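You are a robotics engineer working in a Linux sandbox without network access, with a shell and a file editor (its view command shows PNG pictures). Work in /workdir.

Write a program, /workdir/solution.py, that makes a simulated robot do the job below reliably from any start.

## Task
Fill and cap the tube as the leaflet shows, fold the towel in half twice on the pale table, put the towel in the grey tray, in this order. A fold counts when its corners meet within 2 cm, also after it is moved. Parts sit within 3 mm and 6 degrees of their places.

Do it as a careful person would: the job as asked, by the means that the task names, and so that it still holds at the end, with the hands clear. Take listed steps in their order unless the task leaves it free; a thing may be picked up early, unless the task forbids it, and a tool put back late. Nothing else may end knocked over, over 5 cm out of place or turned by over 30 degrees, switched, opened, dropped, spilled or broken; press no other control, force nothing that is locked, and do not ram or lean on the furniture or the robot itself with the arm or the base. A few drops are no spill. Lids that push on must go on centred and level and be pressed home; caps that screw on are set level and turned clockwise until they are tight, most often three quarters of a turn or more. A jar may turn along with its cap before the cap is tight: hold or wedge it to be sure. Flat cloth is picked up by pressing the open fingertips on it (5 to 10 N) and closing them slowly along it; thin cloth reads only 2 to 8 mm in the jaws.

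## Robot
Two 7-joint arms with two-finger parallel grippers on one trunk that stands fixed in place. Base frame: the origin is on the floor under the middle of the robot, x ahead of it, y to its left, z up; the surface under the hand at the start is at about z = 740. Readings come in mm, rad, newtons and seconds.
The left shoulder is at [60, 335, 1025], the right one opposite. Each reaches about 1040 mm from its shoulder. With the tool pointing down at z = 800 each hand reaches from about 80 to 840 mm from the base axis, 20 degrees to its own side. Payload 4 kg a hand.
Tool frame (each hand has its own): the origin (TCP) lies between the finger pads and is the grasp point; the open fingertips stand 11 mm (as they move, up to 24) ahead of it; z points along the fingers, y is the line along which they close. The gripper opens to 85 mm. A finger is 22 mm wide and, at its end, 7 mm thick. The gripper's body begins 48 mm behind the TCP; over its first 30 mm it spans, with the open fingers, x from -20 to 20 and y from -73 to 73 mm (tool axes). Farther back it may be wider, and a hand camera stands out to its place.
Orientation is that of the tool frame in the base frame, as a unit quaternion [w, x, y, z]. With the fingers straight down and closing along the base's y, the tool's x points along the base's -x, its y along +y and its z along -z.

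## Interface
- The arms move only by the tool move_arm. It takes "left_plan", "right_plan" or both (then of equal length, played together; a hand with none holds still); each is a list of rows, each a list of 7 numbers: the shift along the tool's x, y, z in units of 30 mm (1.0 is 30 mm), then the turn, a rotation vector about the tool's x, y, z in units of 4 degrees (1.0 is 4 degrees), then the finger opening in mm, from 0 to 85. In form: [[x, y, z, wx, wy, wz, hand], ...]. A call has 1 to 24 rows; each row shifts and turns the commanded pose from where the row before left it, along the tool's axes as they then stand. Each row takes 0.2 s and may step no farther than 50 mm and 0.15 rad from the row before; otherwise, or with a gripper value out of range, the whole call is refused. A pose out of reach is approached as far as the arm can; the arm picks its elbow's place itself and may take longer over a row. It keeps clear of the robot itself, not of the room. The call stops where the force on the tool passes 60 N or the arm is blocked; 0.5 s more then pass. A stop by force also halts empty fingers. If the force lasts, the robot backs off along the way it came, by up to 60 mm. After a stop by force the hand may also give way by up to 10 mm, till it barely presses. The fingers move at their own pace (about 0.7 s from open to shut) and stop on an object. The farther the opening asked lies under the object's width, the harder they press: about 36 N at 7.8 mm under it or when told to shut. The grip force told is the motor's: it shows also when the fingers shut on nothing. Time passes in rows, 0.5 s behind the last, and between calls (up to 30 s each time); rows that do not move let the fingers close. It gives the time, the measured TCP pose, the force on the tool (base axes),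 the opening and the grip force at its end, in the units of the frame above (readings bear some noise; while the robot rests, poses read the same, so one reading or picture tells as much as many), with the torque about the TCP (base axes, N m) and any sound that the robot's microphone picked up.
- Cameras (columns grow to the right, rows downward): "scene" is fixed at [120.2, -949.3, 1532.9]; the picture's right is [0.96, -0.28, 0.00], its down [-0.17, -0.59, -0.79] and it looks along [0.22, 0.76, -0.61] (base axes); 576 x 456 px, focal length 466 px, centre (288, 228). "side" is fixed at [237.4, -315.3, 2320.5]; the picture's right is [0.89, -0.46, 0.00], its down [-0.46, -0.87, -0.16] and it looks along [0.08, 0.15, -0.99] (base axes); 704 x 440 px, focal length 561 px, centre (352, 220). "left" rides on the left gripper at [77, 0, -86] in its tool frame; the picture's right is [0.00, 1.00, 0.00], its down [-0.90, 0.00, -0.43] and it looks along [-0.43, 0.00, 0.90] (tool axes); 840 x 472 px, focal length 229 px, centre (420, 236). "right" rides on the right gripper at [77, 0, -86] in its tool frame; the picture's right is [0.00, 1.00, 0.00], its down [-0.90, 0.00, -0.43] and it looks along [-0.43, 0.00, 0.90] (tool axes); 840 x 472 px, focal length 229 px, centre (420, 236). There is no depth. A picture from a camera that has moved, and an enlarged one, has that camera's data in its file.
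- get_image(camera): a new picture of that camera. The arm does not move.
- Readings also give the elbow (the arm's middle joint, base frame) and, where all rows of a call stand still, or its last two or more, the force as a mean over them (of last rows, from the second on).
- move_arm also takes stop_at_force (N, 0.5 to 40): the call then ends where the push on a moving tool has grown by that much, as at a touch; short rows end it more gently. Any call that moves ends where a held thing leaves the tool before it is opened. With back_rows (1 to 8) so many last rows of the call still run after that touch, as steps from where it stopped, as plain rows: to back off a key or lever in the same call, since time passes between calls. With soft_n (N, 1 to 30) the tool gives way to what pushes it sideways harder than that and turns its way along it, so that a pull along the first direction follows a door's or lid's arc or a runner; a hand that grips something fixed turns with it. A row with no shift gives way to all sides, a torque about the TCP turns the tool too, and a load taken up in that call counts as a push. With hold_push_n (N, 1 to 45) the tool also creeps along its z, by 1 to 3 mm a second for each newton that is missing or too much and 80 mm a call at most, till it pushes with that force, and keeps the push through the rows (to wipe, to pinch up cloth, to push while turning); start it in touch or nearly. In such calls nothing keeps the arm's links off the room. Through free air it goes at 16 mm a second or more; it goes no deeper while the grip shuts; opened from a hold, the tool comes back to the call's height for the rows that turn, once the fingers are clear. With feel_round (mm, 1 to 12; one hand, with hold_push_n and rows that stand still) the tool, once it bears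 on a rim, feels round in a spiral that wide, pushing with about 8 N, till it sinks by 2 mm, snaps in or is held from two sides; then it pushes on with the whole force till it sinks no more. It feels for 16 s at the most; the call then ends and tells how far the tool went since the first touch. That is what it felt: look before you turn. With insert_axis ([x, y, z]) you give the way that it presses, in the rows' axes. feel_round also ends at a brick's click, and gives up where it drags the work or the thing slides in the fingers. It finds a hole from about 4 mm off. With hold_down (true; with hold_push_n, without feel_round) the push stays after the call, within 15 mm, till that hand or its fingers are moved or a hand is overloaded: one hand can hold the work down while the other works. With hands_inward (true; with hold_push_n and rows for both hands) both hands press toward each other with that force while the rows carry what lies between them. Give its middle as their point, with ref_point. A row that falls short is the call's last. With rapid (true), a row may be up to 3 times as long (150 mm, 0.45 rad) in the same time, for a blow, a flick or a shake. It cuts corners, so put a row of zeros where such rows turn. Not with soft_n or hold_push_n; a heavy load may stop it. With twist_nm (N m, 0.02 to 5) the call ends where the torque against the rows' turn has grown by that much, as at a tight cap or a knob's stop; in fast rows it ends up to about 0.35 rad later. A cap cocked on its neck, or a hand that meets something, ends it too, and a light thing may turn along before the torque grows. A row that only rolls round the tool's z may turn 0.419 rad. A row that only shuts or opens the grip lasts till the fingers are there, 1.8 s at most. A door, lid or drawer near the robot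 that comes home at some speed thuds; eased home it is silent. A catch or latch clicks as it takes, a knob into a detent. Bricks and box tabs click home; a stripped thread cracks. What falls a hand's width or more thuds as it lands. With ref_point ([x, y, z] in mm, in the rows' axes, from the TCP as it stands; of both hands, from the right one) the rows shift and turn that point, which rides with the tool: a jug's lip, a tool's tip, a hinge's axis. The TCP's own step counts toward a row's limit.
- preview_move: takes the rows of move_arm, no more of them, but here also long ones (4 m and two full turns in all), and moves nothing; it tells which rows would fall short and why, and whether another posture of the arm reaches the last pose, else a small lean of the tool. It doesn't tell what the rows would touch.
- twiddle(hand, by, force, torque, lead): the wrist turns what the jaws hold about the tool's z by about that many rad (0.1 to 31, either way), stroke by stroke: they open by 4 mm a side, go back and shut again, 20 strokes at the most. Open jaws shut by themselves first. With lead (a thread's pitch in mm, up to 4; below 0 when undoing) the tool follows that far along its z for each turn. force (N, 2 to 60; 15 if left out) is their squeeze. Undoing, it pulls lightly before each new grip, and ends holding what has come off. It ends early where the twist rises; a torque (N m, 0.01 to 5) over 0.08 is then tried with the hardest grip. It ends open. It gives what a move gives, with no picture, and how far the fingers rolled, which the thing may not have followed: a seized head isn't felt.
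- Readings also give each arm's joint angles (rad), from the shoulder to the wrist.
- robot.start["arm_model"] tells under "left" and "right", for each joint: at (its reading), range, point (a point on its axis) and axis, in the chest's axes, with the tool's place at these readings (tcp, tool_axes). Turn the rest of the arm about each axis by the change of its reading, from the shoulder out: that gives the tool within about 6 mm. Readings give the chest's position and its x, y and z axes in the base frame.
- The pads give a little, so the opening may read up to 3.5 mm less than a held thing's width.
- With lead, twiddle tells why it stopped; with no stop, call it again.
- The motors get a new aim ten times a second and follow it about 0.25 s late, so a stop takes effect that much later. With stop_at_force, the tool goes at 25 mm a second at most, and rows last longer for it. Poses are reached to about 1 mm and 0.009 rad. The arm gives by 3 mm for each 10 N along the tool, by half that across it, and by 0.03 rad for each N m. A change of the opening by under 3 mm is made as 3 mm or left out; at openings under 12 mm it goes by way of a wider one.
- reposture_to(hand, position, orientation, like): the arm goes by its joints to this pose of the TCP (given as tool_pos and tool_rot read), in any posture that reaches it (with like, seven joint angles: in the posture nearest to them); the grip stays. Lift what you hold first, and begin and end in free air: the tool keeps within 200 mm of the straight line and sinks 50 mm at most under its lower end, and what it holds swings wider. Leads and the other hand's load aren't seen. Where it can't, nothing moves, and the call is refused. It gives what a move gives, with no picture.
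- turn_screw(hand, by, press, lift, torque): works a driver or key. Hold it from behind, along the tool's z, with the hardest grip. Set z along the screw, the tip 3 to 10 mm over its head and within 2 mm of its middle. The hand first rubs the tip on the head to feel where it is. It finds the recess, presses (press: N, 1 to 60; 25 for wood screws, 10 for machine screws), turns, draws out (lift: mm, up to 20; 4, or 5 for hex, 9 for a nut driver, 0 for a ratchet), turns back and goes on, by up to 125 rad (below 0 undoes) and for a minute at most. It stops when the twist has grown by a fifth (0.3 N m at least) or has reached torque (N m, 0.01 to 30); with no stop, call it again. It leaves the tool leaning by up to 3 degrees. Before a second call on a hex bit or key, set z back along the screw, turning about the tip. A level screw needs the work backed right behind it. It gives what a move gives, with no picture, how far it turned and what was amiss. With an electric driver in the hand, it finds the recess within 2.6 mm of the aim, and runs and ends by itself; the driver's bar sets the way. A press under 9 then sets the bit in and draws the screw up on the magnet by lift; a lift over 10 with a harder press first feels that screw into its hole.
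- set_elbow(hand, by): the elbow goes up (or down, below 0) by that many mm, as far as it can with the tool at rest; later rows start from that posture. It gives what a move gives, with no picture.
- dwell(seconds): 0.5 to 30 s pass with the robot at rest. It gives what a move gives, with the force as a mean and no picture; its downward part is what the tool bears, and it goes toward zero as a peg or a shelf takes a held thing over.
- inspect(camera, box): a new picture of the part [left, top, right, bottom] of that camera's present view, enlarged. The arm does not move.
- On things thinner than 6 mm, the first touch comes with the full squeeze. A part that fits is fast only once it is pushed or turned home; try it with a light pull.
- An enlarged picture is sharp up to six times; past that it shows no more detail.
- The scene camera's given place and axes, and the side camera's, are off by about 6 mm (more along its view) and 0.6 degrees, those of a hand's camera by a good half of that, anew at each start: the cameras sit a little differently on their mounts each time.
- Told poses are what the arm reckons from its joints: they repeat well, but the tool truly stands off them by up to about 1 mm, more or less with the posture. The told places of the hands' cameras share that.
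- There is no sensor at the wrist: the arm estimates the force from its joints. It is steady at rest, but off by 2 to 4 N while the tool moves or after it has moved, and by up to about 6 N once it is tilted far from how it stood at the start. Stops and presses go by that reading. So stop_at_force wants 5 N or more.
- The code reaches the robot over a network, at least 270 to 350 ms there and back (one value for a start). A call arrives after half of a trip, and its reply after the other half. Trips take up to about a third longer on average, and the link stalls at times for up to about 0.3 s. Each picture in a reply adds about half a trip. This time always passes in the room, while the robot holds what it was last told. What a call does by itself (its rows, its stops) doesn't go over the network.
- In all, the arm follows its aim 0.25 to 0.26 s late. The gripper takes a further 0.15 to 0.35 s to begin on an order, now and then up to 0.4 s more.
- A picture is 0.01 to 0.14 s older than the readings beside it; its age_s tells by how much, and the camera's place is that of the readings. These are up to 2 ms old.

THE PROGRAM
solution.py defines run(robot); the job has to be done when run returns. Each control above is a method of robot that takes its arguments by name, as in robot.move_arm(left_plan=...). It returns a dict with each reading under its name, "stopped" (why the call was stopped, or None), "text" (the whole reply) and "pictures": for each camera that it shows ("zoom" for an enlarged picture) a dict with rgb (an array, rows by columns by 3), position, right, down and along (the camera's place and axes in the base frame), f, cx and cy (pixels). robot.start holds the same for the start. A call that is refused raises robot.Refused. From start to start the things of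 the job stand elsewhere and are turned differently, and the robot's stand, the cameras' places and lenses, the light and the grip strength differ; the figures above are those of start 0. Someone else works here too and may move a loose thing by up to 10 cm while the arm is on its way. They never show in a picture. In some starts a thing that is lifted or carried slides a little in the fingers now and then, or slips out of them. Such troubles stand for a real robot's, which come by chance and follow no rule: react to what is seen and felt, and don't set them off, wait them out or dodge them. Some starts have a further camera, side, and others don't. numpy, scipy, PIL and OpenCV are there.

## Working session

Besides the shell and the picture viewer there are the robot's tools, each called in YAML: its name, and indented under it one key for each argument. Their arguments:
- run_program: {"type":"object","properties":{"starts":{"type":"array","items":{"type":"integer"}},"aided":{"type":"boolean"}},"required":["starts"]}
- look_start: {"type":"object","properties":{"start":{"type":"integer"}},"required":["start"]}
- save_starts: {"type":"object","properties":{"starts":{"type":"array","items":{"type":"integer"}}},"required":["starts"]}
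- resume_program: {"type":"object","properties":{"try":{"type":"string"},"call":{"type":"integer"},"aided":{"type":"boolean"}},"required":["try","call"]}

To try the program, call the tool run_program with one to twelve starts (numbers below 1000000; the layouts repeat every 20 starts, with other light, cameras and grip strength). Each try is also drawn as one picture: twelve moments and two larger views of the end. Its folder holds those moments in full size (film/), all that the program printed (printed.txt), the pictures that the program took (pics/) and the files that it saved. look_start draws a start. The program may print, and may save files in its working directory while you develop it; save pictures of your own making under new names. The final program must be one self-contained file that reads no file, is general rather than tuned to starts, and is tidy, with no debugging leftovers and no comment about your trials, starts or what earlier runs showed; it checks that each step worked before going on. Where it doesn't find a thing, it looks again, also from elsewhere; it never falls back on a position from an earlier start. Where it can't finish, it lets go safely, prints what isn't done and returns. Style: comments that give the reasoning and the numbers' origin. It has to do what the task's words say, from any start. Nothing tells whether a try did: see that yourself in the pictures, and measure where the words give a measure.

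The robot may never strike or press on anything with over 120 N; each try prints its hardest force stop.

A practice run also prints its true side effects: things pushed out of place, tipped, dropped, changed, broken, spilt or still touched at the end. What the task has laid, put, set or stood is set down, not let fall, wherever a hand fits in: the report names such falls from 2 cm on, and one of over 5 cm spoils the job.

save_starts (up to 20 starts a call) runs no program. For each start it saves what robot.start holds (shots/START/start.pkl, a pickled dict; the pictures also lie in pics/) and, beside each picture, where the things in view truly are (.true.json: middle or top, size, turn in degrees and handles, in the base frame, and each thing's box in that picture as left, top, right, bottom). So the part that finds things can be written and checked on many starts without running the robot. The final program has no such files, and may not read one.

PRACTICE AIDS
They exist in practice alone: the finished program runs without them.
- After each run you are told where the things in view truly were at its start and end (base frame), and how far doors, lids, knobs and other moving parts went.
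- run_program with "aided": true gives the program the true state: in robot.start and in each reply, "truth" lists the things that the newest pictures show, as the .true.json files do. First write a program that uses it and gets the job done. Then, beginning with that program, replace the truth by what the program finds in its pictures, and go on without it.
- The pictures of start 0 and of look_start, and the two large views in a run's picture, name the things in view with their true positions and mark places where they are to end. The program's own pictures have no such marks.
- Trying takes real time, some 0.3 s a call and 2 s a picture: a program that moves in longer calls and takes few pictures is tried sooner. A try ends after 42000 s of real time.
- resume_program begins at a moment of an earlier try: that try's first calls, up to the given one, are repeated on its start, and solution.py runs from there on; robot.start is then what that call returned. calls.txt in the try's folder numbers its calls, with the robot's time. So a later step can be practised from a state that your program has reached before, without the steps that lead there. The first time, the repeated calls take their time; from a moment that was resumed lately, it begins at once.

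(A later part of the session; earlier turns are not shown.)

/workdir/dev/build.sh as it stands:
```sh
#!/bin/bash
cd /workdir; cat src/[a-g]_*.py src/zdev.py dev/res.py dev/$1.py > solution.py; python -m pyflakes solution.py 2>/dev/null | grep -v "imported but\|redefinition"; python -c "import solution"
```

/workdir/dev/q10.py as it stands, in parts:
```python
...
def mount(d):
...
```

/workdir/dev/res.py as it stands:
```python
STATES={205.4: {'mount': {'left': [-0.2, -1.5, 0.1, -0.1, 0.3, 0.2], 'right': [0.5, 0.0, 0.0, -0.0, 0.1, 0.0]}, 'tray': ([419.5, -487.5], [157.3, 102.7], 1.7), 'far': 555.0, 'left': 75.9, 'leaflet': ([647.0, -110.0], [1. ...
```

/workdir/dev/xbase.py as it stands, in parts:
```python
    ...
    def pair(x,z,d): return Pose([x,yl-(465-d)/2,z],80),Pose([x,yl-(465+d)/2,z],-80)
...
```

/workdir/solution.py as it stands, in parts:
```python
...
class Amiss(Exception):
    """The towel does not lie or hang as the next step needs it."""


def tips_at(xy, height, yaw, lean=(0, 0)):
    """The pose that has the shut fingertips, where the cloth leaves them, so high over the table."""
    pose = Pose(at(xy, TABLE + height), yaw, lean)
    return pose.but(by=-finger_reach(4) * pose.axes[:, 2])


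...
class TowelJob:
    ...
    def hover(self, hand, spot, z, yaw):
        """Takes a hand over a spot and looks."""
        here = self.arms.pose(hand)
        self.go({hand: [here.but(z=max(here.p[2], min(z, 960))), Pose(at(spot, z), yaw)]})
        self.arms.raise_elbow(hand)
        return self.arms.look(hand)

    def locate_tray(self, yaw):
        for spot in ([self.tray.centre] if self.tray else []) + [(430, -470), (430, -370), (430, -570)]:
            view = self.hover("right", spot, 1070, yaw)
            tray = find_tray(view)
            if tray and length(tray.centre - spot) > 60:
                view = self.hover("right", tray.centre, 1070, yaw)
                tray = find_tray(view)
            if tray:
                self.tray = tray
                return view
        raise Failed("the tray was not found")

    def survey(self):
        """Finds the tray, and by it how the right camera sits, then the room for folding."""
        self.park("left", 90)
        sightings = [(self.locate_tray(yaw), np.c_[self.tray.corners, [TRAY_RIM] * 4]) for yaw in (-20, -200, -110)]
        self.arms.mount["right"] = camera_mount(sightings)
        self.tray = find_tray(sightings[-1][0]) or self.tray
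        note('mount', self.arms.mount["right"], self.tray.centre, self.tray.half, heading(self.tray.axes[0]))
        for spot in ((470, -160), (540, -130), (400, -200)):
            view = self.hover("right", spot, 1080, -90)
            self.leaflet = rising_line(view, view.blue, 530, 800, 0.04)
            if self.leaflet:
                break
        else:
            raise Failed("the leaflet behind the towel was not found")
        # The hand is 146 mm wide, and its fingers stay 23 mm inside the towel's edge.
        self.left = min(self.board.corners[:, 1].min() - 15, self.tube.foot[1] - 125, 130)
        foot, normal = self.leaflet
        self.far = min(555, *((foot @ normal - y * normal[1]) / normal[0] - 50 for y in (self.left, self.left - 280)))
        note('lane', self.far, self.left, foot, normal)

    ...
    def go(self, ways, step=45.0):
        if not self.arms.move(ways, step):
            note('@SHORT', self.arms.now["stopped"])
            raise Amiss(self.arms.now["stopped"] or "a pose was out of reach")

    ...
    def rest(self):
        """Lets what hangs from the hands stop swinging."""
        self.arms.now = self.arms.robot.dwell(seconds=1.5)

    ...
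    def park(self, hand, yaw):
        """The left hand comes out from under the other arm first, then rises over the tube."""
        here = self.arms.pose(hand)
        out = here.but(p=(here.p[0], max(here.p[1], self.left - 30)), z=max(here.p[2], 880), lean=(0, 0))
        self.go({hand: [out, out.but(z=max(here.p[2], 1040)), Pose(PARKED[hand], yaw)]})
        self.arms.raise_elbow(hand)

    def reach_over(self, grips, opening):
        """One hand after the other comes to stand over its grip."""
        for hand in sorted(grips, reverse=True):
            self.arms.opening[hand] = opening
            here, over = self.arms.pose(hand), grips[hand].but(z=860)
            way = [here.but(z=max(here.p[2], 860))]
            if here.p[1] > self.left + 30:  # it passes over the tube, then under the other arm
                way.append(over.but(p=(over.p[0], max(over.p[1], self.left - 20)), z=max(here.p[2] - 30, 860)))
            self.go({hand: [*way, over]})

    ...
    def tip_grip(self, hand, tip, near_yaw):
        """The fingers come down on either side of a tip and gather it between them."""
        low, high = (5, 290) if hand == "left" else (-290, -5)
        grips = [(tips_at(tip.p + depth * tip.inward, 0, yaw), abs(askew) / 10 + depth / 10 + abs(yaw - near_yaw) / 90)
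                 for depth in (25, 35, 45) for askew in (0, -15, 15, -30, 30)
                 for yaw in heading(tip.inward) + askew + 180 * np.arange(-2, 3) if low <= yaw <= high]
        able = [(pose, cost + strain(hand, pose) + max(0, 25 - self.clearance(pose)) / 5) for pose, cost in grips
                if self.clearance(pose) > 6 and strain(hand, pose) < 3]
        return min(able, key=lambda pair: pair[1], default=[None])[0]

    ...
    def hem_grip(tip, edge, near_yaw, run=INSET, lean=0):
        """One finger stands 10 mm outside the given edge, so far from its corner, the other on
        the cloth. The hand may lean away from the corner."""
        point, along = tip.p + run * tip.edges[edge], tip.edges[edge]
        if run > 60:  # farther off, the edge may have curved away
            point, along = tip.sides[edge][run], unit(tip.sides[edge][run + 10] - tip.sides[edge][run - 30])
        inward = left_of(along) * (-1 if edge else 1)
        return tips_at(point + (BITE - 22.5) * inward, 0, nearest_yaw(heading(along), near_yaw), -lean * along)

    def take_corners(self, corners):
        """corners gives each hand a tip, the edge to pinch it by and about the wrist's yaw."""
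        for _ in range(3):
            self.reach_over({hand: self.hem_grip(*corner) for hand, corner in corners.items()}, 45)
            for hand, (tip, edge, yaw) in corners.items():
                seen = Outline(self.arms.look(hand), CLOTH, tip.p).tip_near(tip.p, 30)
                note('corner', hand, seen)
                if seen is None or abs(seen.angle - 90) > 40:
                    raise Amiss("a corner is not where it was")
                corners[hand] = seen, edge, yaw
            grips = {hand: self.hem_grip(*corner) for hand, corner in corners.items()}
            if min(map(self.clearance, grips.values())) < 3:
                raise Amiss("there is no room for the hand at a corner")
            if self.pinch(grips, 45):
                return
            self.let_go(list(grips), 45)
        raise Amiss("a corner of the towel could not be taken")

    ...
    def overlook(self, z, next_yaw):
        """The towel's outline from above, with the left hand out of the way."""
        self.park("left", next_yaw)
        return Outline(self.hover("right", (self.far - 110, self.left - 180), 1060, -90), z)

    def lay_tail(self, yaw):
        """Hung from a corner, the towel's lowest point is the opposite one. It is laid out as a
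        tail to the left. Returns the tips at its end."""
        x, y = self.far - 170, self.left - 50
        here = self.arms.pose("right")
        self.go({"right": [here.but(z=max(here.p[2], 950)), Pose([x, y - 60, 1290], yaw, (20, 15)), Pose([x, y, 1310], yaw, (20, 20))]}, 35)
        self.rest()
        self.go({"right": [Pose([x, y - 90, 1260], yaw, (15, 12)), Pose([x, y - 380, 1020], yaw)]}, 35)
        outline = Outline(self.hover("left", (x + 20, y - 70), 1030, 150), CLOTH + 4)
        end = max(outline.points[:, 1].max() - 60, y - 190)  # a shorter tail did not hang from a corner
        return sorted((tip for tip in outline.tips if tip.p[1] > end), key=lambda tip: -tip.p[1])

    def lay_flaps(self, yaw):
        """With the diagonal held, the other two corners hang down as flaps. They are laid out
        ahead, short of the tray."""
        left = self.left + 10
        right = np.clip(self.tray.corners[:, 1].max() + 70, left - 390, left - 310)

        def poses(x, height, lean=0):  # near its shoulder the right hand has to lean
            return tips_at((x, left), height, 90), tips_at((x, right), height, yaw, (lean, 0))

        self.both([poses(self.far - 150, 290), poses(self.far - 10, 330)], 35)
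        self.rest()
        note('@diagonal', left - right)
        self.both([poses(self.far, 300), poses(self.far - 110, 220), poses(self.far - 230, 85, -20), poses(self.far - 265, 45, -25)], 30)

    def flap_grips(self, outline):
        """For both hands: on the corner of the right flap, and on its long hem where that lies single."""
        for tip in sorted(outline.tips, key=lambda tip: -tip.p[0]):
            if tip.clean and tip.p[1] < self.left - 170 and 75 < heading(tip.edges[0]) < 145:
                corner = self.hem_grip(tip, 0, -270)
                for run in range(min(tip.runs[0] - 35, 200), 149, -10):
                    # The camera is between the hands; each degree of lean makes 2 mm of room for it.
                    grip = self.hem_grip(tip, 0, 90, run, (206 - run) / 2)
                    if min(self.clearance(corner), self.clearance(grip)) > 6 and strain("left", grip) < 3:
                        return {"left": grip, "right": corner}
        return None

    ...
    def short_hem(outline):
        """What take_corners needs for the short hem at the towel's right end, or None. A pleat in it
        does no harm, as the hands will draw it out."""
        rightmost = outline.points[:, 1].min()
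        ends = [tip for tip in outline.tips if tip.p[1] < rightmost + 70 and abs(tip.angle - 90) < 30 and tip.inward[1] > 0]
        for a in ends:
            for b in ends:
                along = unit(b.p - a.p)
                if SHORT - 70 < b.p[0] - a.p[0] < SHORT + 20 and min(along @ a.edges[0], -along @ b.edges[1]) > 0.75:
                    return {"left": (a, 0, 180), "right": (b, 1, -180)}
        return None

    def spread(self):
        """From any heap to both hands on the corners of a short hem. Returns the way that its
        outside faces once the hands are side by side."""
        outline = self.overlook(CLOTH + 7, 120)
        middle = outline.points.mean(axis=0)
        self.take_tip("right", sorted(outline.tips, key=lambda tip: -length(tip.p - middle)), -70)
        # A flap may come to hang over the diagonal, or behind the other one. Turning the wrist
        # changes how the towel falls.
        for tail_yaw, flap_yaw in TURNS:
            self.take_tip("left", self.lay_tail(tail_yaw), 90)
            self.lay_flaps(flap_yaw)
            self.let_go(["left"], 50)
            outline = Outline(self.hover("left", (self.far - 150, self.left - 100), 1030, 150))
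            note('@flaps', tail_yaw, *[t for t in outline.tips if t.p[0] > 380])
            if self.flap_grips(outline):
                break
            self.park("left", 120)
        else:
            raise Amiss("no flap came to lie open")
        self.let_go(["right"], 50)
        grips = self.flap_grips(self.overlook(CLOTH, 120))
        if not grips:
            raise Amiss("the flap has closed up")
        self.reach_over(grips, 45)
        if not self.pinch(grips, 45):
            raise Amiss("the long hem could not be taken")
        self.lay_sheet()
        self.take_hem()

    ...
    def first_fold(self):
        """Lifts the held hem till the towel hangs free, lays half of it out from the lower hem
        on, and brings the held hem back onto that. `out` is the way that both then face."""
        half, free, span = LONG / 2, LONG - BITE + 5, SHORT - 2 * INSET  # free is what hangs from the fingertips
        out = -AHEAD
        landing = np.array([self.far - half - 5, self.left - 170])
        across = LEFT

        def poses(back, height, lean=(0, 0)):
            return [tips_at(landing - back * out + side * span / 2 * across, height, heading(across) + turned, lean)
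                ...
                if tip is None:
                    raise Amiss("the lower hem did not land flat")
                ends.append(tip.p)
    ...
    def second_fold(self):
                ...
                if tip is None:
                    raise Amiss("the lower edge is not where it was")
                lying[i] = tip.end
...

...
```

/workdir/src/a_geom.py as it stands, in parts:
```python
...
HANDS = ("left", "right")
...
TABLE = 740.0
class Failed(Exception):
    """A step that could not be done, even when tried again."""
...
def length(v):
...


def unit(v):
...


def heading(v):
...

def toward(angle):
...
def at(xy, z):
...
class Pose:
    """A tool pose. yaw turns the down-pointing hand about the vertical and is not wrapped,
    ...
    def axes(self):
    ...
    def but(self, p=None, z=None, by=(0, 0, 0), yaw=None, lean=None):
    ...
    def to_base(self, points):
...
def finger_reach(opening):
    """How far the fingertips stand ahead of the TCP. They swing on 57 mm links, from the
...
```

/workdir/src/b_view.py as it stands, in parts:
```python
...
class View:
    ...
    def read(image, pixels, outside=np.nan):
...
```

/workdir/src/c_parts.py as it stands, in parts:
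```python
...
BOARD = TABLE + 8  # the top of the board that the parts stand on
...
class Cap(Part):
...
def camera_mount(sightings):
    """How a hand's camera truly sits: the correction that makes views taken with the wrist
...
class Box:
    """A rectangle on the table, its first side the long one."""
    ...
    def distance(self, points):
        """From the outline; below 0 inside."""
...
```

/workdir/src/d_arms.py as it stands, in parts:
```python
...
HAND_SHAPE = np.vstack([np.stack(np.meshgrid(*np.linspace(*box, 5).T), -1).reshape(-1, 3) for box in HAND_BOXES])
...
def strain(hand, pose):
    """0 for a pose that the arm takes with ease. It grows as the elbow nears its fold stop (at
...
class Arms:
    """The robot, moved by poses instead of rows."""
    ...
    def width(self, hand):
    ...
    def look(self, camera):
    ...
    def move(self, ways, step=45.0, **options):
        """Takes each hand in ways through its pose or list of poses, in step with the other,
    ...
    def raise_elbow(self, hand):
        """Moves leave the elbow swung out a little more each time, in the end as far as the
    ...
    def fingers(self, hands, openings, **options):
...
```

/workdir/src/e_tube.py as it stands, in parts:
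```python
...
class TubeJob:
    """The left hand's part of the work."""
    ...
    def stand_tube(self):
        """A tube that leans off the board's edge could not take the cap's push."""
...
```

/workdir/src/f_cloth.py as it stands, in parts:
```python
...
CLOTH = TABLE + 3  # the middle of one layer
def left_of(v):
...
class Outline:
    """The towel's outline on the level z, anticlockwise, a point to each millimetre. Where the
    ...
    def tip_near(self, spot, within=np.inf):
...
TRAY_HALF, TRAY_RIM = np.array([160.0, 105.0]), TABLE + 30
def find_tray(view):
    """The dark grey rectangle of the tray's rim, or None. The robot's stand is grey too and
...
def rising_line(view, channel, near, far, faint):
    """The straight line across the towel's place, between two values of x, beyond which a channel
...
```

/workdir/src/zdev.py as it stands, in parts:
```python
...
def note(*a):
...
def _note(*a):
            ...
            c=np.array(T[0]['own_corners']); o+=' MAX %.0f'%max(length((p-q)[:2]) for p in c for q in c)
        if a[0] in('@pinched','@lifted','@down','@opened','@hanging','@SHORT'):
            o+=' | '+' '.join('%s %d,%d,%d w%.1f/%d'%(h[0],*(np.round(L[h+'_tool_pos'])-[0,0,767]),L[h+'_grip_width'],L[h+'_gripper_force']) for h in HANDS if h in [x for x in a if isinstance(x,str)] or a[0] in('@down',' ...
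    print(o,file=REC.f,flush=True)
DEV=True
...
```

```bash
cd /workdir && cp src/g_towel.py dev/g_towel_v031.py && cat > src/g_towel.py <<'E'


# ---------------------------------------------------------------- folding the towel

LONG, SHORT = 452.0, 276.0  # the towel's sides
LAYER = 5.0  # how much higher each layer of cloth lies
LEFT, AHEAD = np.array([0.0, 1.0]), np.array([1.0, 0.0])
INSET = 15.0  # from the side edge to the middle of a finger that pinches a corner
BITE = 35.0  # how much cloth a pinch draws up between the pads
PARKED = {"left": (400, 260, 1070), "right": (420, -450, 1070)}


class Amiss(Exception):
    """The towel does not lie or hang as the next step needs it."""


def tips_at(xy, height, yaw, lean=(0, 0)):
    """The pose that has the shut fingertips, where the cloth leaves them, so high over the table."""
    pose = Pose(at(xy, TABLE + height), yaw, lean)
    return pose.but(by=-finger_reach(4) * pose.axes[:, 2])


def nearest_yaw(yaw, near):
    return yaw + 180 * round((near - yaw) / 180)


class TowelJob:
    def __init__(self, arms, board, tube):
        self.arms, self.board, self.tube = arms, board, tube
        self.tray = self.leaflet = None
        self.far = self.left = None  # the x and y of the far left corner of the room for folding
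        self.laid_down = None  # where the right hand last let go of a towel that it could not spread

    # -- looking

    def hover(self, hand, spot, z, yaw):
        """Takes a hand over a spot and looks."""
        here = self.arms.pose(hand)
        self.go({hand: [here.but(z=max(here.p[2], min(z, 960))), Pose(at(spot, z), yaw)]})
        self.arms.raise_elbow(hand)
        return self.arms.look(hand)

    def locate_tray(self, yaw):
        for spot in ([self.tray.centre] if self.tray else []) + [(430, -470), (430, -370), (430, -570)]:
            view = self.hover("right", spot, 1070, yaw)
            tray = find_tray(view)
            if tray and length(tray.centre - spot) > 60:
                view = self.hover("right", tray.centre, 1070, yaw)
                tray = find_tray(view)
            if tray:
                self.tray = tray
                return view
        raise Failed("the tray was not found")

    def survey(self):
        """Finds the tray, and by it how the right camera sits, then the room for folding."""
        self.park("left", 90)
        sightings = [(self.locate_tray(yaw), np.c_[self.tray.corners, [TRAY_RIM] * 4]) for yaw in (-20, -200, -110)]
        self.arms.mount["right"] = camera_mount(sightings)
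        self.tray = find_tray(sightings[-1][0]) or self.tray
        note('mount', self.arms.mount["right"], self.tray.centre, self.tray.half, heading(self.tray.axes[0]))
        for spot in ((470, -160), (540, -130), (400, -200)):
            view = self.hover("right", spot, 1080, -90)
            self.leaflet = rising_line(view, view.blue, 530, 800, 0.04)
            if self.leaflet:
                break
        else:
            raise Failed("the leaflet behind the towel was not found")
        # The hand is 146 mm wide, and the tube's cap 82.
        self.left = min(self.board.corners[:, 1].min() - 15, self.tube.foot[1] - 125, 130)
        foot, normal = self.leaflet
        self.far = min(555, *((foot @ normal - y * normal[1]) / normal[0] - 50 for y in (self.left, self.left - 280)))
        note('lane', self.far, self.left, foot, normal)

    def overlook(self, z, next_yaw):
        """The towel's outline from above, with the left hand out of the way."""
        self.park("left", next_yaw)
        for spot in ((self.far - 110, self.left - 170), self.tray.centre, (380, self.left - 30)):
            outline = Outline(self.hover("right", spot, 1060, -90), z)
            if outline.area > 4000:  # a sixth of the folded towel
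                middle = outline.points.mean(axis=0)
                if middle[1] < spot[1] - 150:  # there the fingers hide it
                    outline = Outline(self.hover("right", (spot[0], middle[1]), 1060, -90), z)
                return outline
        raise Failed("the towel was not found")

    def clearance(self, pose):
        """Between the hand, its fingers open, and the leaflet, tube, tray's rim and board."""
        points = pose.to_base(HAND_SHAPE)
        z = points[:, 2]
        foot, normal = self.leaflet
        return min(0.85 * ((foot - points[:, :2]) @ normal + 0.6 * (z - TABLE)).min(),  # it leans back by 31 degrees
                   np.maximum(np.linalg.norm(points[:, :2] - self.tube.foot[:2], axis=1) - Cap.RADIUS, z - 960).min() - 10,
                   np.maximum(abs(self.tray.distance(points) + 4) - 8, z - TRAY_RIM).min(),
                   np.maximum(self.board.distance(points), z - BOARD - 4).min() + 10)

    # -- moving

    def go(self, ways, step=45.0):
        if not self.arms.move(ways, step):
            note('@SHORT', self.arms.now["stopped"])
            raise Amiss(self.arms.now["stopped"] or "a pose was out of reach")

    def both(self, way, step=45.0):
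        """Takes the hands through a list of pairs of poses."""
        self.go(dict(zip(HANDS, map(list, zip(*way)))), step)

    def rest(self):
        """Lets what hangs from the hands stop swinging."""
        self.arms.now = self.arms.robot.dwell(seconds=1.5)

    def park(self, hand, yaw):
        """The left hand comes out from under the other arm first, then rises over the tube."""
        here, parked = self.arms.pose(hand), Pose(PARKED[hand], yaw)
        if length(here.p - parked.p) > 20:
            out = here.but(p=(here.p[0], max(here.p[1], self.left - 30)) if hand == "left" and self.far else here.p,
                           z=max(here.p[2], 880), lean=(0, 0))
            self.go({hand: [out, out.but(z=max(here.p[2], 1040)), parked]})
            self.arms.raise_elbow(hand)

    def reach_over(self, grips, opening):
        """One hand after the other comes to stand over its grip."""
        for hand in sorted(grips, reverse=True):
            self.arms.opening[hand] = opening
            here, over = self.arms.pose(hand), grips[hand].but(z=860)
            way = [here.but(z=max(here.p[2], 860))]
            if here.p[1] > self.left + 30:  # it passes over the tube, then under the other arm
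                way.append(over.but(p=(over.p[0], max(over.p[1], self.left - 20)), z=max(here.p[2] - 30, 860)))
            self.go({hand: [*way, over]})

    def pinch(self, grips, opening, layers=1, push=6, least=1.2):
        """Presses the open fingertips on the cloth, closes them slowly along it and lifts a
        little. True if each hand then holds more than `least` mm of cloth."""
        touch = finger_reach(opening) - finger_reach(4) + 3 * layers + 1
        self.arms.opening.update({hand: opening for hand in grips})
        self.go({hand: grip.but(by=(0, 0, touch + 25)) for hand, grip in grips.items()}, 30)
        self.arms.move({hand: grip.but(by=(0, 0, touch)) for hand, grip in grips.items()}, 13, stop_at_force=15)
        steps = [*np.arange(opening, 11, -12), 0]
        for _ in range(3):  # the call may end before the fingers are shut
            self.arms.fingers(list(grips), steps, hold_push_n=push)
            widest = max(grips, key=self.arms.width)
            if self.arms.width(widest) < 13 or self.arms.now[widest + "_gripper_force"] > 15:
                break
            steps = [step for step in steps if step < self.arms.width(widest) - 3]
        for hand in grips:  # cloth gives way under a first squeeze, which may then stay at 10 N
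            for _ in range(3):
                if self.arms.now[hand + "_gripper_force"] > 22 or self.arms.width(hand) < 1.2:
                    break
                self.arms.fingers([hand], [self.arms.width(hand) + 4, 0])
        note('@pinched', *grips)
        self.arms.move({hand: self.arms.pose(hand).but(by=(0, 0, 35)) for hand in grips}, 20)
        if layers > 1: note('@lifted', *grips)
        return all(self.arms.width(hand) > least for hand in grips)

    def let_go(self, hands, opening=40):
        self.arms.fingers(hands, [opening])
        self.go({hand: self.arms.pose(hand).but(by=(0, 0, 80)) for hand in hands}, 25)

    def release(self):
        """Lowers what the hands still hold to the table, lets go and rises."""
        holding = [hand for hand in HANDS if self.arms.opening[hand] == 0 and self.arms.width(hand) > 1.2]
        if holding:
            self.arms.move({hand: self.arms.pose(hand).but(z=TABLE + 60) for hand in holding}, 25, stop_at_force=15)
        self.arms.fingers(HANDS, [60])
        self.arms.move({hand: self.arms.pose(hand).but(z=max(self.arms.pose(hand).p[2], 880)) for hand in HANDS})

    # -- taking hold

    def tip_grip(self, hand, tip, near_yaw):
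        """The fingers come down on either side of a tip and gather it between them."""
        low, high = (5, 290) if hand == "left" else (-290, -5)
        grips = [(tips_at(tip.p + depth * tip.inward, 0, yaw), abs(askew) / 10 + depth / 10 + abs(yaw - near_yaw) / 90)
                 for depth in (25, 35, 45) for askew in (0, -15, 15, -30, 30)
                 for yaw in heading(tip.inward) + askew + 180 * np.arange(-2, 3) if low <= yaw <= high]
        able = [(pose, cost + strain(hand, pose) + max(0, 25 - self.clearance(pose)) / 5) for pose, cost in grips
                if self.clearance(pose) > 6 and strain(hand, pose) < 3]
        return min(able, key=lambda pair: pair[1], default=[None])[0]

    def take_tip(self, hand, tips, near_yaw):
        """Takes the first of these tips that the hand can get at and hold. True if it did."""
        for tip in [tip for tip in tips if self.tip_grip(hand, tip, near_yaw)][:3]:
            grip = self.tip_grip(hand, tip, near_yaw)
            for push in (6, 10, 10):
                self.reach_over({hand: grip}, 70)
                expected, tip = tip, Outline(self.arms.look(hand), CLOTH + 4, tip.p).tip_near(tip.p, 40)
                grip = tip and self.tip_grip(hand, tip, grip.yaw)
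                note('tip', tip)
                if not grip:
                    break
                if length(tip.p - expected.p) < 20 and self.pinch({hand: grip}, 70, push=push):
                    return True
        return False

    @staticmethod
    def hem_grip(tip, edge, near_yaw, run=INSET, lean=0):
        """One finger stands 10 mm outside the given edge, so far from its corner, the other on
        the cloth. The hand may lean away from the corner."""
        point, along = tip.p + run * tip.edges[edge], tip.edges[edge]
        if run > 60:  # farther off, the edge may have curved away
            point, along = tip.sides[edge][run], unit(tip.sides[edge][run + 10] - tip.sides[edge][run - 30])
        inward = left_of(along) * (-1 if edge else 1)
        return tips_at(point + (BITE - 22.5) * inward, 0, nearest_yaw(heading(along), near_yaw), -lean * along)

    def take_corners(self, corners):
        """corners gives each hand a tip, the edge to pinch it by and about the wrist's yaw."""
        for _ in range(3):
            self.reach_over({hand: self.hem_grip(*corner) for hand, corner in corners.items()}, 45)
            for hand, (tip, edge, yaw) in corners.items():
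                seen = Outline(self.arms.look(hand), CLOTH, tip.p).tip_near(tip.p, 30)
                note('corner', hand, seen)
                if seen is None or abs(seen.angle - 90) > 40:
                    raise Amiss("a corner is not where it was")
                corners[hand] = seen, edge, yaw
            grips = {hand: self.hem_grip(*corner) for hand, corner in corners.items()}
            if min(map(self.clearance, grips.values())) < 3:
                raise Amiss("there is no room for the hand at a corner")
            if self.pinch(grips, 45):
                return
            self.release()
        raise Amiss("a corner of the towel could not be taken")

    # -- spreading

    def lay_tail(self, yaw):
        """Hung from a corner, the towel's lowest point is the opposite one. It is laid out as a
        tail to the left. Returns the tips at its end; none if it is too short to be the diagonal."""
        x, y = self.far - 170, self.left - 50
        here = self.arms.pose("right")
        self.go({"right": [here.but(z=max(here.p[2], 950)), Pose([x, y - 60, 1290], yaw, (20, 15)), Pose([x, y, 1310], yaw, (20, 20))]}, 35)
        self.rest()
        self.go({"right": [Pose([x, y - 90, 1260], yaw, (15, 12)), Pose([x, y - 380, 1020], yaw)]}, 35)
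        outline = Outline(self.hover("left", (x + 20, y - 70), 1030, 150), CLOTH + 4)
        end = max(outline.points[:, 1].max() - 60, y - 190)
        note('@tail', outline.points[:, 1].max() - y)
        return sorted((tip for tip in outline.tips if tip.p[1] > end), key=lambda tip: -tip.p[1])

    def lay_flaps(self, yaw):
        """With the diagonal held, the other two corners hang down as flaps. They are laid out
        ahead, short of the tray."""
        left = self.left + 10
        right = np.clip(self.tray.corners[:, 1].max() + 70, left - 390, left - 310)

        def poses(x, height, lean=0):  # near its shoulder the right hand has to lean
            return tips_at((x, left), height, 90), tips_at((x, right), height, yaw, (lean, 0))

        self.both([poses(self.far - 150, 290), poses(self.far - 10, 330)], 35)
        self.rest()
        note('@diagonal', left - right)
        self.both([poses(self.far, 300), poses(self.far - 110, 220), poses(self.far - 230, 85, -20), poses(self.far - 265, 45, -25)], 30)

    def open_flap(self, outline):
        """Works a heap till one corner lies single and flat, with its long hem."""
        start = outline.points.mean(axis=0) if self.laid_down is None else self.laid_down
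        self.laid_down = None
        if not self.take_tip("right", sorted(outline.tips, key=lambda tip: -length(tip.p - start)), -70):
            raise Amiss("no tip of the towel could be taken")
        # A flap may come to hang over the diagonal, or behind the other one. Turning the wrist
        # changes how the towel falls.
        for tail_yaw, flap_yaw in ((-80, -90), (-170, -90), (-260, -270)):
            tips = self.lay_tail(tail_yaw)
            if tips and self.take_tip("left", tips, 90):
                self.lay_flaps(flap_yaw)
                self.let_go(["left"], 50)
                outline = Outline(self.hover("left", (self.far - 150, self.left - 100), 1030, 150))
                note('@flaps', tail_yaw, *[t for t in outline.tips if t.p[0] > 380])
                if self.flap_grips(outline):
                    self.let_go(["right"], 50)
                    return
            self.park("left", 120)
            if not tips:
                break
        # What the hand holds may be no corner, or two. The end that lies farthest off is next.
        self.laid_down = np.array([self.far - 40, self.left - 280])
        self.go({"right": [tips_at(self.laid_down - 60 * AHEAD, 180, tail_yaw), tips_at(self.laid_down, 45, tail_yaw)]}, 30)
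        self.let_go(["right"], 50)

    def flap_grips(self, outline):
        """For both hands: on the corner of the right flap, and on its long hem where that lies single."""
        for tip in sorted(outline.tips, key=lambda tip: -tip.p[0]):
            if tip.clean and tip.p[1] < self.left - 170 and 75 < heading(tip.edges[0]) < 145:
                corner = self.hem_grip(tip, 0, -270)
                for run in range(min(tip.runs[0] - 35, 200), 149, -10):
                    # The camera is between the hands; each degree of lean makes 2 mm of room for it.
                    grip = self.hem_grip(tip, 0, 90, run, (206 - run) / 2)
                    if min(self.clearance(corner), self.clearance(grip)) > 6 and strain("left", grip) < 3:
                        return {"left": grip, "right": corner}
        return None

    def lay_sheet(self, grips):
        """Nothing lies across the stretch of hem between these grips, so the short hem comes to
        hang straight under the right hand. The rest gathers under the left one."""
        self.reach_over(grips, 45)
        if not self.pinch(grips, 45):
            raise Amiss("the long hem could not be taken")
        span = length(np.subtract(*(self.arms.pose(hand).to_base([0, 0, finger_reach(4)]) for hand in HANDS)))
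        near, aside = self.far - SHORT + 10, max(0, 191 - span) / 2

        def poses(x, height, lean=0):
            return [tips_at((x, self.left - 90), height, 90, (lean, -aside)),
                    tips_at((x, self.left - 90 - span), height, -270, (lean, 0))]

        self.both([poses(near + 170, 250), poses(near + 130, 420)], 35)
        self.rest()
        note('@long', span)
        self.both([poses(near + 40, 330, -10), poses(near - 40, 265, -22), poses(near + 48, 222, -12),
                   poses(near + 235, 40), poses(near + 260, 16, -15)], 28)
        self.let_go(HANDS)

    @staticmethod
    def short_hem(outline):
        """What take_corners needs for the short hem at the towel's right end, or None. A pleat in it
        does no harm, as the hands will draw it out."""
        rightmost = outline.points[:, 1].min()
        ends = [tip for tip in outline.tips if tip.p[1] < rightmost + 70 and abs(tip.angle - 90) < 30 and tip.inward[1] > 0]
        for a in ends:
            for b in ends:
                along = unit(b.p - a.p)
                if SHORT - 70 < b.p[0] - a.p[0] < SHORT + 20 and min(along @ a.edges[0], -along @ b.edges[1]) > 0.75:
                    return {"left": (a, 0, 180), "right": (b, 1, -180)}
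        return None

    def spread(self):
        """From any heap to both hands on the corners of a short hem. A step counts on the one
        before it, since a folded edge looks like a hem; after a failure it starts over."""
        done = None
        for _ in range(14):
            try:
                outline = self.overlook(CLOTH if done else CLOTH + 7, 180 if done == "sheet" else 120)
                note('@seen', done, *[t for t in outline.tips if t.p[1] < self.left - 170])
                if done == "sheet" and self.short_hem(outline):
                    return self.take_corners(self.short_hem(outline))
                if done == "flap" and self.flap_grips(outline):
                    self.lay_sheet(self.flap_grips(outline))
                    done = "sheet"
                else:
                    self.open_flap(outline)
                    done = "flap" if self.laid_down is None else None
            except Amiss as trouble:
                note('@amiss', trouble)
                self.release()
                done = None
        raise Failed("the towel could not be spread")

    # -- folding

    def lower_hem(self, middle, across):
        """The middle and direction of a hem that lies about there, or None unless it lies flat."""
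        tips = []
        for hand, side in zip(HANDS, (1, -1)):
            spot = middle + side * SHORT / 2 * across
            tips.append(Outline(self.arms.look(hand), CLOTH, spot).tip_near(spot, 70))
        note('@landed', *tips)
        if not all(tip and tip.clean for tip in tips) or abs(length(tips[0].p - tips[1].p) - SHORT) > 12:
            return None
        return (tips[0].p + tips[1].p) / 2, unit(tips[0].p - tips[1].p)

    def first_fold(self):
        """Lifts the held hem till the towel hangs free, lays half of it out from the lower hem
        on, away from the robot, and brings the held hem back onto that."""
        half, free, span = LONG / 2, LONG - BITE + 5, SHORT - 2 * INSET  # free is what hangs from the fingertips
        aim = np.array([self.far - half - 5, self.left - 150]), LEFT

        def poses(hem, back, height, lean=0, shift=0):
            middle, across = hem
            return [tips_at(middle - back * left_of(across) + (side * span / 2 + shift) * across, height,
                            heading(across) + turned, lean * AHEAD) for side, turned in ((1, 0), (-1, -360))]

        # The hands swing round to stand side by side while the towel comes off the table.
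        left, right = (self.arms.pose(hand).p[:2] for hand in HANDS)
        start, way = (left + right) / 2, heading(left - right) % 360
        self.both([poses((start + share * (aim[0] + 80 * AHEAD - start), toward(way + share * (90 - way))), 0, 120 + 260 * share)
                   for share in np.linspace(0, 1, 6)], 30)
        for _ in range(3):
            self.both([poses(aim, 80, 380), poses(aim, -30, free + 16, -6)], 25)
            self.rest()
            note('@hanging')
            # A hem that comes straight down tucks itself under. So it glides in, and is dragged a little.
            self.both([poses(aim, 0, free, -6), poses(aim, 60, free - 18, -6), poses(aim, half + 30, half - 28)], 22)
            hem = self.lower_hem(*aim)
            if hem:
                break
        else:
            raise Amiss("the lower hem did not land flat")
        # Cloth hangs straight down, so it is laid without a pull on a slope of 45 degrees. On any
        # higher way the fold would roll along, and the surplus would end up as a pleat.
        self.both([poses(hem, half - 5, half - 35), poses(hem, 96, 70)], 15)
        hem = self.lower_hem(*hem) or hem
        # Let go 26 mm up, the loop in the pinch falls flat and the hem lies 31 mm from the fingers.
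        # In the second fold the inner layers will stand out by about 20 mm in all; a shift of
        # 8 mm now shares that between them.
        self.both([poses(hem, 53, 36, shift=8), poses(hem, 31, 26, shift=8)], 15)
        note('@down')
        self.let_go(HANDS, 50)
        note('@FOLD1')
        if DEV: [self.arms.look(hand) for hand in HANDS]

    def folded(self, outline, size):
        """The corners of an outline that is a rectangle of this size; otherwise the fold has failed."""
        corners = outline.corners
        sides = np.linalg.norm(corners - np.roll(corners, -1, 0), axis=1)
        note('corners', *corners, 'sides', sides, 'box', 2 * Box(outline.points).half, 'fill', 100 * outline.area / np.prod(2 * Box(outline.points).half))
        if abs(sides - [*size, *size]).max() > 22:
            raise Amiss("the towel does not lie folded edge on edge")
        return corners

    def second_fold(self):
        """Takes both ends of the right edge over to the left one."""
        corners = self.folded(self.overlook(CLOTH + LAYER, 30), (219, 281))
        held, lying = corners[[2, 3]], corners[[1, 0]]  # near, far
        opening, bite, inset = 50, 40, INSET + 3
        free, half = SHORT - bite, SHORT / 2 - 13  # the bend takes up 26 mm

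        def poses(ends, back, height, lean=0):
            ahead = unit(ends[1] - ends[0])
            return [tips_at(end + side * inset * ahead - back * left_of(ahead), height, heading(ahead) + 90 * side - 90, lean * left_of(ahead))
                    for end, side in zip(ends, (1, -1))]

        # The lean puts one finger on the table and the other on two layers. One layer reads under 5 mm.
        grips = dict(zip(HANDS, poses(held, opening / 2 - bite, 0, 4)))
        self.reach_over(grips, opening)
        if DEV: [self.arms.look(hand) for hand in HANDS]
        if not self.pinch(grips, opening, 2, 8, least=4.9):
            raise Amiss("both layers of the edge could not be taken")
        self.both([poses(held, -45, 45), poses(held, half - free + 5, free - half + 3)], 15)
        # The thicker loop springs 43 mm ahead when it is let go.
        for way in (((half + 5, free - half), (95, 70)), ((65, 42), (43, 32))):
            for i, hand in enumerate(HANDS):
                tip = Outline(self.arms.look(hand), CLOTH + 7, lying[i]).tip_near(lying[i], 50)
                note('@lying', hand, tip)
                if tip is None:
                    raise Amiss("the lower edge is not where it was")
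                lying[i] = tip.end
            self.both([poses(lying, *point) for point in way], 15)
        note('@down')
        self.let_go(HANDS, 70)
        note('@FOLD2')
        if DEV: [self.arms.look(hand) for hand in HANDS]

    def put_in_tray(self):
        """Takes all four layers by the end with the corners, which keeps those together, and lays
        the packet along the tray toward the robot."""
        corners = self.folded(self.overlook(CLOTH + 3 * LAYER, 180), (218, 132))
        end, other = corners[[1, 2]].mean(axis=0), corners[[0, 3]].mean(axis=0)
        inward, size = unit(other - end), length(other - end)
        opening, bite, aside = 80, 60, 15
        grip = tips_at(end + (bite - opening / 2) * inward + aside * left_of(inward), 0, heading(inward) - 90, 5 * inward)
        self.reach_over({"right": grip}, opening)
        if not self.pinch({"right": grip}, opening, 4, 10, least=9):
            raise Amiss("all layers of the folded towel could not be taken")
        free = size - bite + 10

        def pose(along, height):  # along the tray from where the lower end is to lie
            ahead = self.tray.axes[0]
            return tips_at(self.tray.centre + (size / 2 + 5 - along) * ahead + aside * left_of(ahead), height + 4, heading(ahead) - 90)

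        self.go({"right": [tips_at(end + 110 * inward, 100, grip.yaw), tips_at(end + 150 * inward, free + 60, grip.yaw),
                           pose(size / 2, free + 90)]}, 22)
        note('@hanging')
        self.tray = find_tray(self.arms.look("right")) or self.tray
        note('tray', self.tray.centre, self.tray.half, heading(self.tray.axes[0]))
        self.go({"right": [pose(20, free + 60), pose(-35, free + 30)]}, 25)
        self.rest()
        note('@over')
        self.go({"right": [pose(-30, free), pose(25, free - 20), pose(free - 35, 55), pose(free - 5, 22)]}, 15)
        note('@down')
        self.arms.fingers(["right"], [25, 35, 45, 55])  # slowly, or the top layer would flip back
        self.let_go(["right"], 75)
        note('@TRAY')
        view = self.hover("right", self.tray.centre, 1000, -90)
        self.tray = find_tray(view) or self.tray
        corners = self.folded(Outline(view, CLOTH + 4 + 3 * LAYER), (218, 132))
        note('inside', self.tray.distance(corners))
        if self.tray.distance(corners).max() > -8:
            raise Amiss("the towel does not lie inside the tray")

    def run(self):
        self.survey()
        for _ in range(ROUNDS):
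            self.spread()
            try:
                self.first_fold()
                self.second_fold()
                self.put_in_tray()
                return
            except Amiss as trouble:
                note('@AMISS', trouble)
                self.release()
        raise Failed("the towel could not be folded and laid in the tray")
E
cat > dev/x32.py <<'E'
def job(robot):
    global ROUNDS
    ROUNDS=1
    arms=Arms(robot)
    arms.go("right", Pose([400, -400, 1080], -10))
    tj=TubeJob(arms); tj.survey(); tj.stand_tube()
    TowelJob(arms,tj.board,tj.tube).run()
E
dev/build.sh x32
```

```text
(no output)
```

```bash
cd /workdir && python - <<'E'
s=open('src/g_towel.py').read()
s=s.replace("heading(across) + turned, lean * AHEAD)","heading(across) % 360 + turned, lean * AHEAD)")
s=s.replace("(size / 2 + 5 - along) * ahead","(size / 2 - 5 - along) * ahead").replace("pose(-35, free + 30)","pose(-35, free + 32)")
open('src/g_towel.py','w').write(s)
E
dev/build.sh x32
```

```text
(no output)
```

run_program:
  starts: [23,25,31,35,39]
  aided: true

```text
start 23: the program ran to its end; ended at 532 s after 203 calls; force stops 0; side effects: court towel is still touched; picture: runs/032_start23/film.png
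truly, at the start (base frame, mm): clear tube middle [545.0, 127.0, 837.0], turned -50.0 degrees; practice shuttle middle [357.0, 282.0, 790.0], turned 83.0 degrees; practice shuttle middle [486.0, 328.0, 787.0], turned -88.0 degrees; practice shuttle middle [556.0, 256.0, 790.0], turned 83.0 degrees; practice shuttle middle [443.0, 168.0, 790.0], turned 83.0 degrees; pull cap middle [340.0, 181.0, 761.0], turned 83.0 degrees; towel middle [452.0, -79.0, 762.0], its own corners [[365.0, -63.0, 743.0], [446.0, -25.0, 744.0], [437.0, 15.0, 770.0], [530.0, -229.0, 764.0]], 26% lying open; pale table top [665.0, -125.0, 740.0], turned -90.0 degrees; grey tray top [427.0, -510.0, 744.0], turned 88.0 degrees; shuttle board middle [450.0, 217.0, 746.0], turned -97.0 degrees
truly, at the end (base frame, mm): clear tube middle [545.0, 127.0, 837.0], turned -50.0 degrees; practice shuttle middle [357.0, 282.0, 790.0], turned 83.0 degrees; practice shuttle middle [486.0, 328.0, 787.0], turned -88.0 degrees; practice shuttle middle [556.0, 256.0, 790.0], turned 83.0 degrees; practice shuttle middle [443.0, 168.0, 790.0], turned 83.0 degrees; pull cap middle [340.0, 181.0, 761.0], turned 83.0 degrees; towel middle [523.0, -153.0, 804.0], its own corners [[404.0, 9.0, 743.0], [331.0, -257.0, 746.0], [577.0, -284.0, 934.0], [580.0, -25.0, 964.0]], 52% lying open; pale table top [665.0, -125.0, 740.0], turned -90.0 degrees; grey tray top [427.0, -510.0, 744.0], turned 88.0 degrees; tube leaflet middle [834.0, -24.0, 873.0], turned -93.0 degrees; shuttle board middle [450.0, 217.0, 746.0], turned -97.0 degrees; grey tray middle [427.0, -510.0, 755.0], turned -92.0 degrees
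solution.py:1183: RuntimeWarning: Mean of empty slice.
  edge = np.linalg.svd(near - near.mean(axis=0))[2][0]
  ret = um.true_divide(
EXC IndexError('index -1 is out of bounds for axis 0 with size 0')

start 25: the program ran to its end; ended at 268 s after 104 calls; force stops 0; side effects: court towel is still touched; picture: runs/032_start25/film.png
truly, at the start (base frame, mm): clear tube middle [523.0, 196.0, 837.0], turned -106.0 degrees; practice shuttle middle [350.0, 375.0, 790.0], turned -2.0 degrees; practice shuttle middle [462.0, 328.0, 790.0], turned -123.0 degrees; practice shuttle middle [556.0, 314.0, 790.0], turned 68.0 degrees; practice shuttle middle [423.0, 225.0, 790.0], turned 74.0 degrees; pull cap middle [323.0, 253.0, 761.0], turned 74.0 degrees; towel middle [419.0, -36.0, 762.0], its own corners [[333.0, -16.0, 743.0], [412.0, 19.0, 744.0], [398.0, 51.0, 772.0], [492.0, -188.0, 754.0]], 26% lying open; pale table top [665.0, -75.0, 740.0], turned -90.0 degrees; grey tray top [440.0, -438.0, 744.0], turned 97.0 degrees; shuttle board middle [437.0, 273.0, 746.0], turned -106.0 degrees
truly, at the end (base frame, mm): clear tube middle [523.0, 196.0, 837.0], turned -106.0 degrees; practice shuttle middle [350.0, 375.0, 790.0], turned -2.0 degrees; practice shuttle middle [462.0, 328.0, 790.0], turned -123.0 degrees; practice shuttle middle [556.0, 314.0, 790.0], turned 68.0 degrees; practice shuttle middle [423.0, 225.0, 790.0], turned 74.0 degrees; pull cap middle [323.0, 253.0, 761.0], turned 74.0 degrees; towel middle [557.0, -103.0, 825.0], its own corners [[412.0, 0.0, 746.0], [457.0, -271.0, 745.0], [588.0, -207.0, 881.0], [588.0, 53.0, 918.0]], 39% lying open; pale table top [665.0, -75.0, 740.0], turned -90.0 degrees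; grey tray top [440.0, -438.0, 744.0], turned 97.0 degrees; tube leaflet middle [844.0, -48.0, 873.0], turned -89.0 degrees; shuttle board middle [437.0, 273.0, 746.0], turned -106.0 degrees; grey tray middle [440.0, -438.0, 755.0], turned -83.0 degrees
solution.py:1183: RuntimeWarning: Mean of empty slice.
  edge = np.linalg.svd(near - near.mean(axis=0))[2][0]
  ret = um.true_divide(
EXC IndexError('index -1 is out of bounds for axis 0 with size 0')

start 31: the program ran to its end; ended at 1094 s after 416 calls; force stops 0; side effects: none; picture: runs/032_start31/film.png
truly, at the start (base frame, mm): clear tube middle [514.0, 174.0, 837.0], turned -79.0 degrees; practice shuttle middle [273.0, 261.0, 790.0], turned 64.0 degrees; practice shuttle middle [371.0, 309.0, 788.0], turned 31.0 degrees; practice shuttle middle [485.0, 302.0, 790.0], turned 1.0 degrees; practice shuttle middle [429.0, 130.0, 790.0], turned -94.0 degrees; pull cap middle [313.0, 125.0, 761.0], turned 101.0 degrees; towel middle [435.0, -179.0, 761.0], its own corners [[340.0, -178.0, 743.0], [409.0, -121.0, 744.0], [402.0, -96.0, 759.0], [559.0, -293.0, 748.0]], 27% lying open; pale table top [615.0, -125.0, 740.0], turned -90.0 degrees; grey tray top [398.0, -515.0, 744.0], turned 88.0 degrees; tube leaflet middle [698.0, -208.0, 873.0], turned -90.0 degrees; shuttle board middle [403.0, 203.0, 746.0], turned -79.0 degrees
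truly, at the end (base frame, mm): clear tube middle [514.0, 174.0, 837.0], turned -79.0 degrees; practice shuttle middle [273.0, 261.0, 790.0], turned 64.0 degrees; practice shuttle middle [371.0, 309.0, 788.0], turned 31.0 degrees; practice shuttle middle [485.0, 302.0, 790.0], turned 1.0 degrees; practice shuttle middle [429.0, 130.0, 790.0], turned -94.0 degrees; pull cap middle [313.0, 127.0, 761.0], turned 100.0 degrees; towel middle [430.0, -57.0, 751.0], its own corners [[298.0, 37.0, 743.0], [381.0, 13.0, 743.0], [544.0, -230.0, 743.0], [340.0, -234.0, 743.0]], 54% lying open; pale table top [615.0, -125.0, 740.0], turned -90.0 degrees; grey tray top [399.0, -538.0, 744.0], turned 90.0 degrees; tube leaflet middle [698.0, -208.0, 873.0], turned -90.0 degrees; grey tray middle [399.0, -538.0, 755.0], turned -90.0 degrees; shuttle board middle [403.0, 203.0, 746.0], turned -79.0 degrees
EXC Failed('the towel could not be spread')

start 35: the program ran to its end; ended at 920 s after 349 calls; force stops 0; side effects: none; picture: runs/032_start35/film.png
truly, at the start (base frame, mm): clear tube middle [523.0, 136.0, 837.0], turned -134.0 degrees; practice shuttle middle [301.0, 292.0, 790.0], turned -48.0 degrees; practice shuttle middle [426.0, 293.0, 790.0], turned 4.0 degrees; practice shuttle middle [519.0, 253.0, 790.0], turned 90.0 degrees; practice shuttle middle [420.0, 150.0, 790.0], turned 90.0 degrees; pull cap middle [316.0, 149.0, 761.0], turned 90.0 degrees; towel middle [431.0, -96.0, 762.0], its own corners [[343.0, -96.0, 743.0], [416.0, -44.0, 743.0], [402.0, -17.0, 779.0], [520.0, -237.0, 747.0]], 26% lying open; pale table top [615.0, -125.0, 740.0], turned -90.0 degrees; grey tray top [411.0, -484.0, 744.0], turned 83.0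 degrees; shuttle board middle [420.0, 200.0, 746.0], turned -90.0 degrees; tube leaflet middle [734.0, -19.0, 873.0], turned -86.0 degrees
truly, at the end (base frame, mm): clear tube middle [523.0, 136.0, 837.0], turned -134.0 degrees; practice shuttle middle [301.0, 292.0, 790.0], turned -48.0 degrees; practice shuttle middle [426.0, 293.0, 790.0], turned 4.0 degrees; practice shuttle middle [519.0, 253.0, 790.0], turned 90.0 degrees; practice shuttle middle [420.0, 150.0, 790.0], turned 90.0 degrees; pull cap middle [316.0, 149.0, 761.0], turned 90.0 degrees; towel middle [408.0, -485.0, 756.0], its own corners [[303.0, -424.0, 770.0], [308.0, -411.0, 747.0], [314.0, -405.0, 750.0], [302.0, -408.0, 759.0]], 27% lying open; pale table top [615.0, -125.0, 740.0], turned -90.0 degrees; grey tray top [411.0, -484.0, 744.0], turned 83.0 degrees; grey tray middle [411.0, -484.0, 755.0], turned -97.0 degrees; shuttle board middle [420.0, 200.0, 746.0], turned -90.0 degrees; red t-shirt middle [667.0, -694.0, 772.0], its own corners (two of the hem, then the upper outer ends) [[746.0, -689.0, 741.0], [674.0, -698.0, 741.0], [618.0, -596.0, 741.0], [722.0, -771.0, 741.0]], the middle of its top edge [584.0, -672.0, 745.0], 21% lying open

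start 39: the program ran to its end; ended at 796 s after 318 calls; force stops 0; side effects: none; picture: runs/032_start39/film.png
truly, at the start (base frame, mm): clear tube middle [474.0, 179.0, 837.0], turned -95.0 degrees; practice shuttle middle [279.0, 297.0, 790.0], turned 85.0 degrees; practice shuttle middle [378.0, 289.0, 790.0], turned 85.0 degrees; practice shuttle middle [502.0, 339.0, 788.0], turned -151.0 degrees; practice shuttle middle [375.0, 142.0, 790.0], turned 97.0 degrees; pull cap middle [267.0, 195.0, 761.0], turned 85.0 degrees; towel middle [444.0, -107.0, 761.0], its own corners [[354.0, -103.0, 743.0], [428.0, -50.0, 743.0], [429.0, -19.0, 756.0], [560.0, -228.0, 745.0]], 27% lying open; pale table top [615.0, -125.0, 740.0], turned -90.0 degrees; grey tray top [392.0, -486.0, 744.0], turned 75.0 degrees; shuttle board middle [374.0, 237.0, 746.0], turned -95.0 degrees
truly, at the end (base frame, mm): clear tube middle [474.0, 179.0, 837.0], turned -95.0 degrees; practice shuttle middle [279.0, 297.0, 790.0], turned 85.0 degrees; practice shuttle middle [378.0, 289.0, 790.0], turned 85.0 degrees; practice shuttle middle [502.0, 339.0, 788.0], turned -151.0 degrees; practice shuttle middle [375.0, 142.0, 790.0], turned 98.0 degrees; pull cap middle [267.0, 195.0, 761.0], turned 85.0 degrees; towel middle [398.0, -497.0, 758.0], its own corners [[288.0, -422.0, 765.0], [449.0, -562.0, 785.0], [294.0, -403.0, 747.0], [286.0, -403.0, 752.0]], 28% lying open; pale table top [615.0, -125.0, 740.0], turned -90.0 degrees; grey tray top [392.0, -489.0, 744.0], turned 75.0 degrees; grey tray middle [392.0, -489.0, 755.0], turned -105.0 degrees; shuttle board middle [374.0, 237.0, 746.0], turned -95.0 degrees; red t-shirt middle [667.0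, -694.0, 772.0], its own corners (two of the hem, then the upper outer ends) [[746.0, -690.0, 741.0], [674.0, -698.0, 741.0], [618.0, -596.0, 741.0], [722.0, -771.0, 741.0]], the middle of its top edge [583.0, -672.0, 745.0], 21% lying open
```

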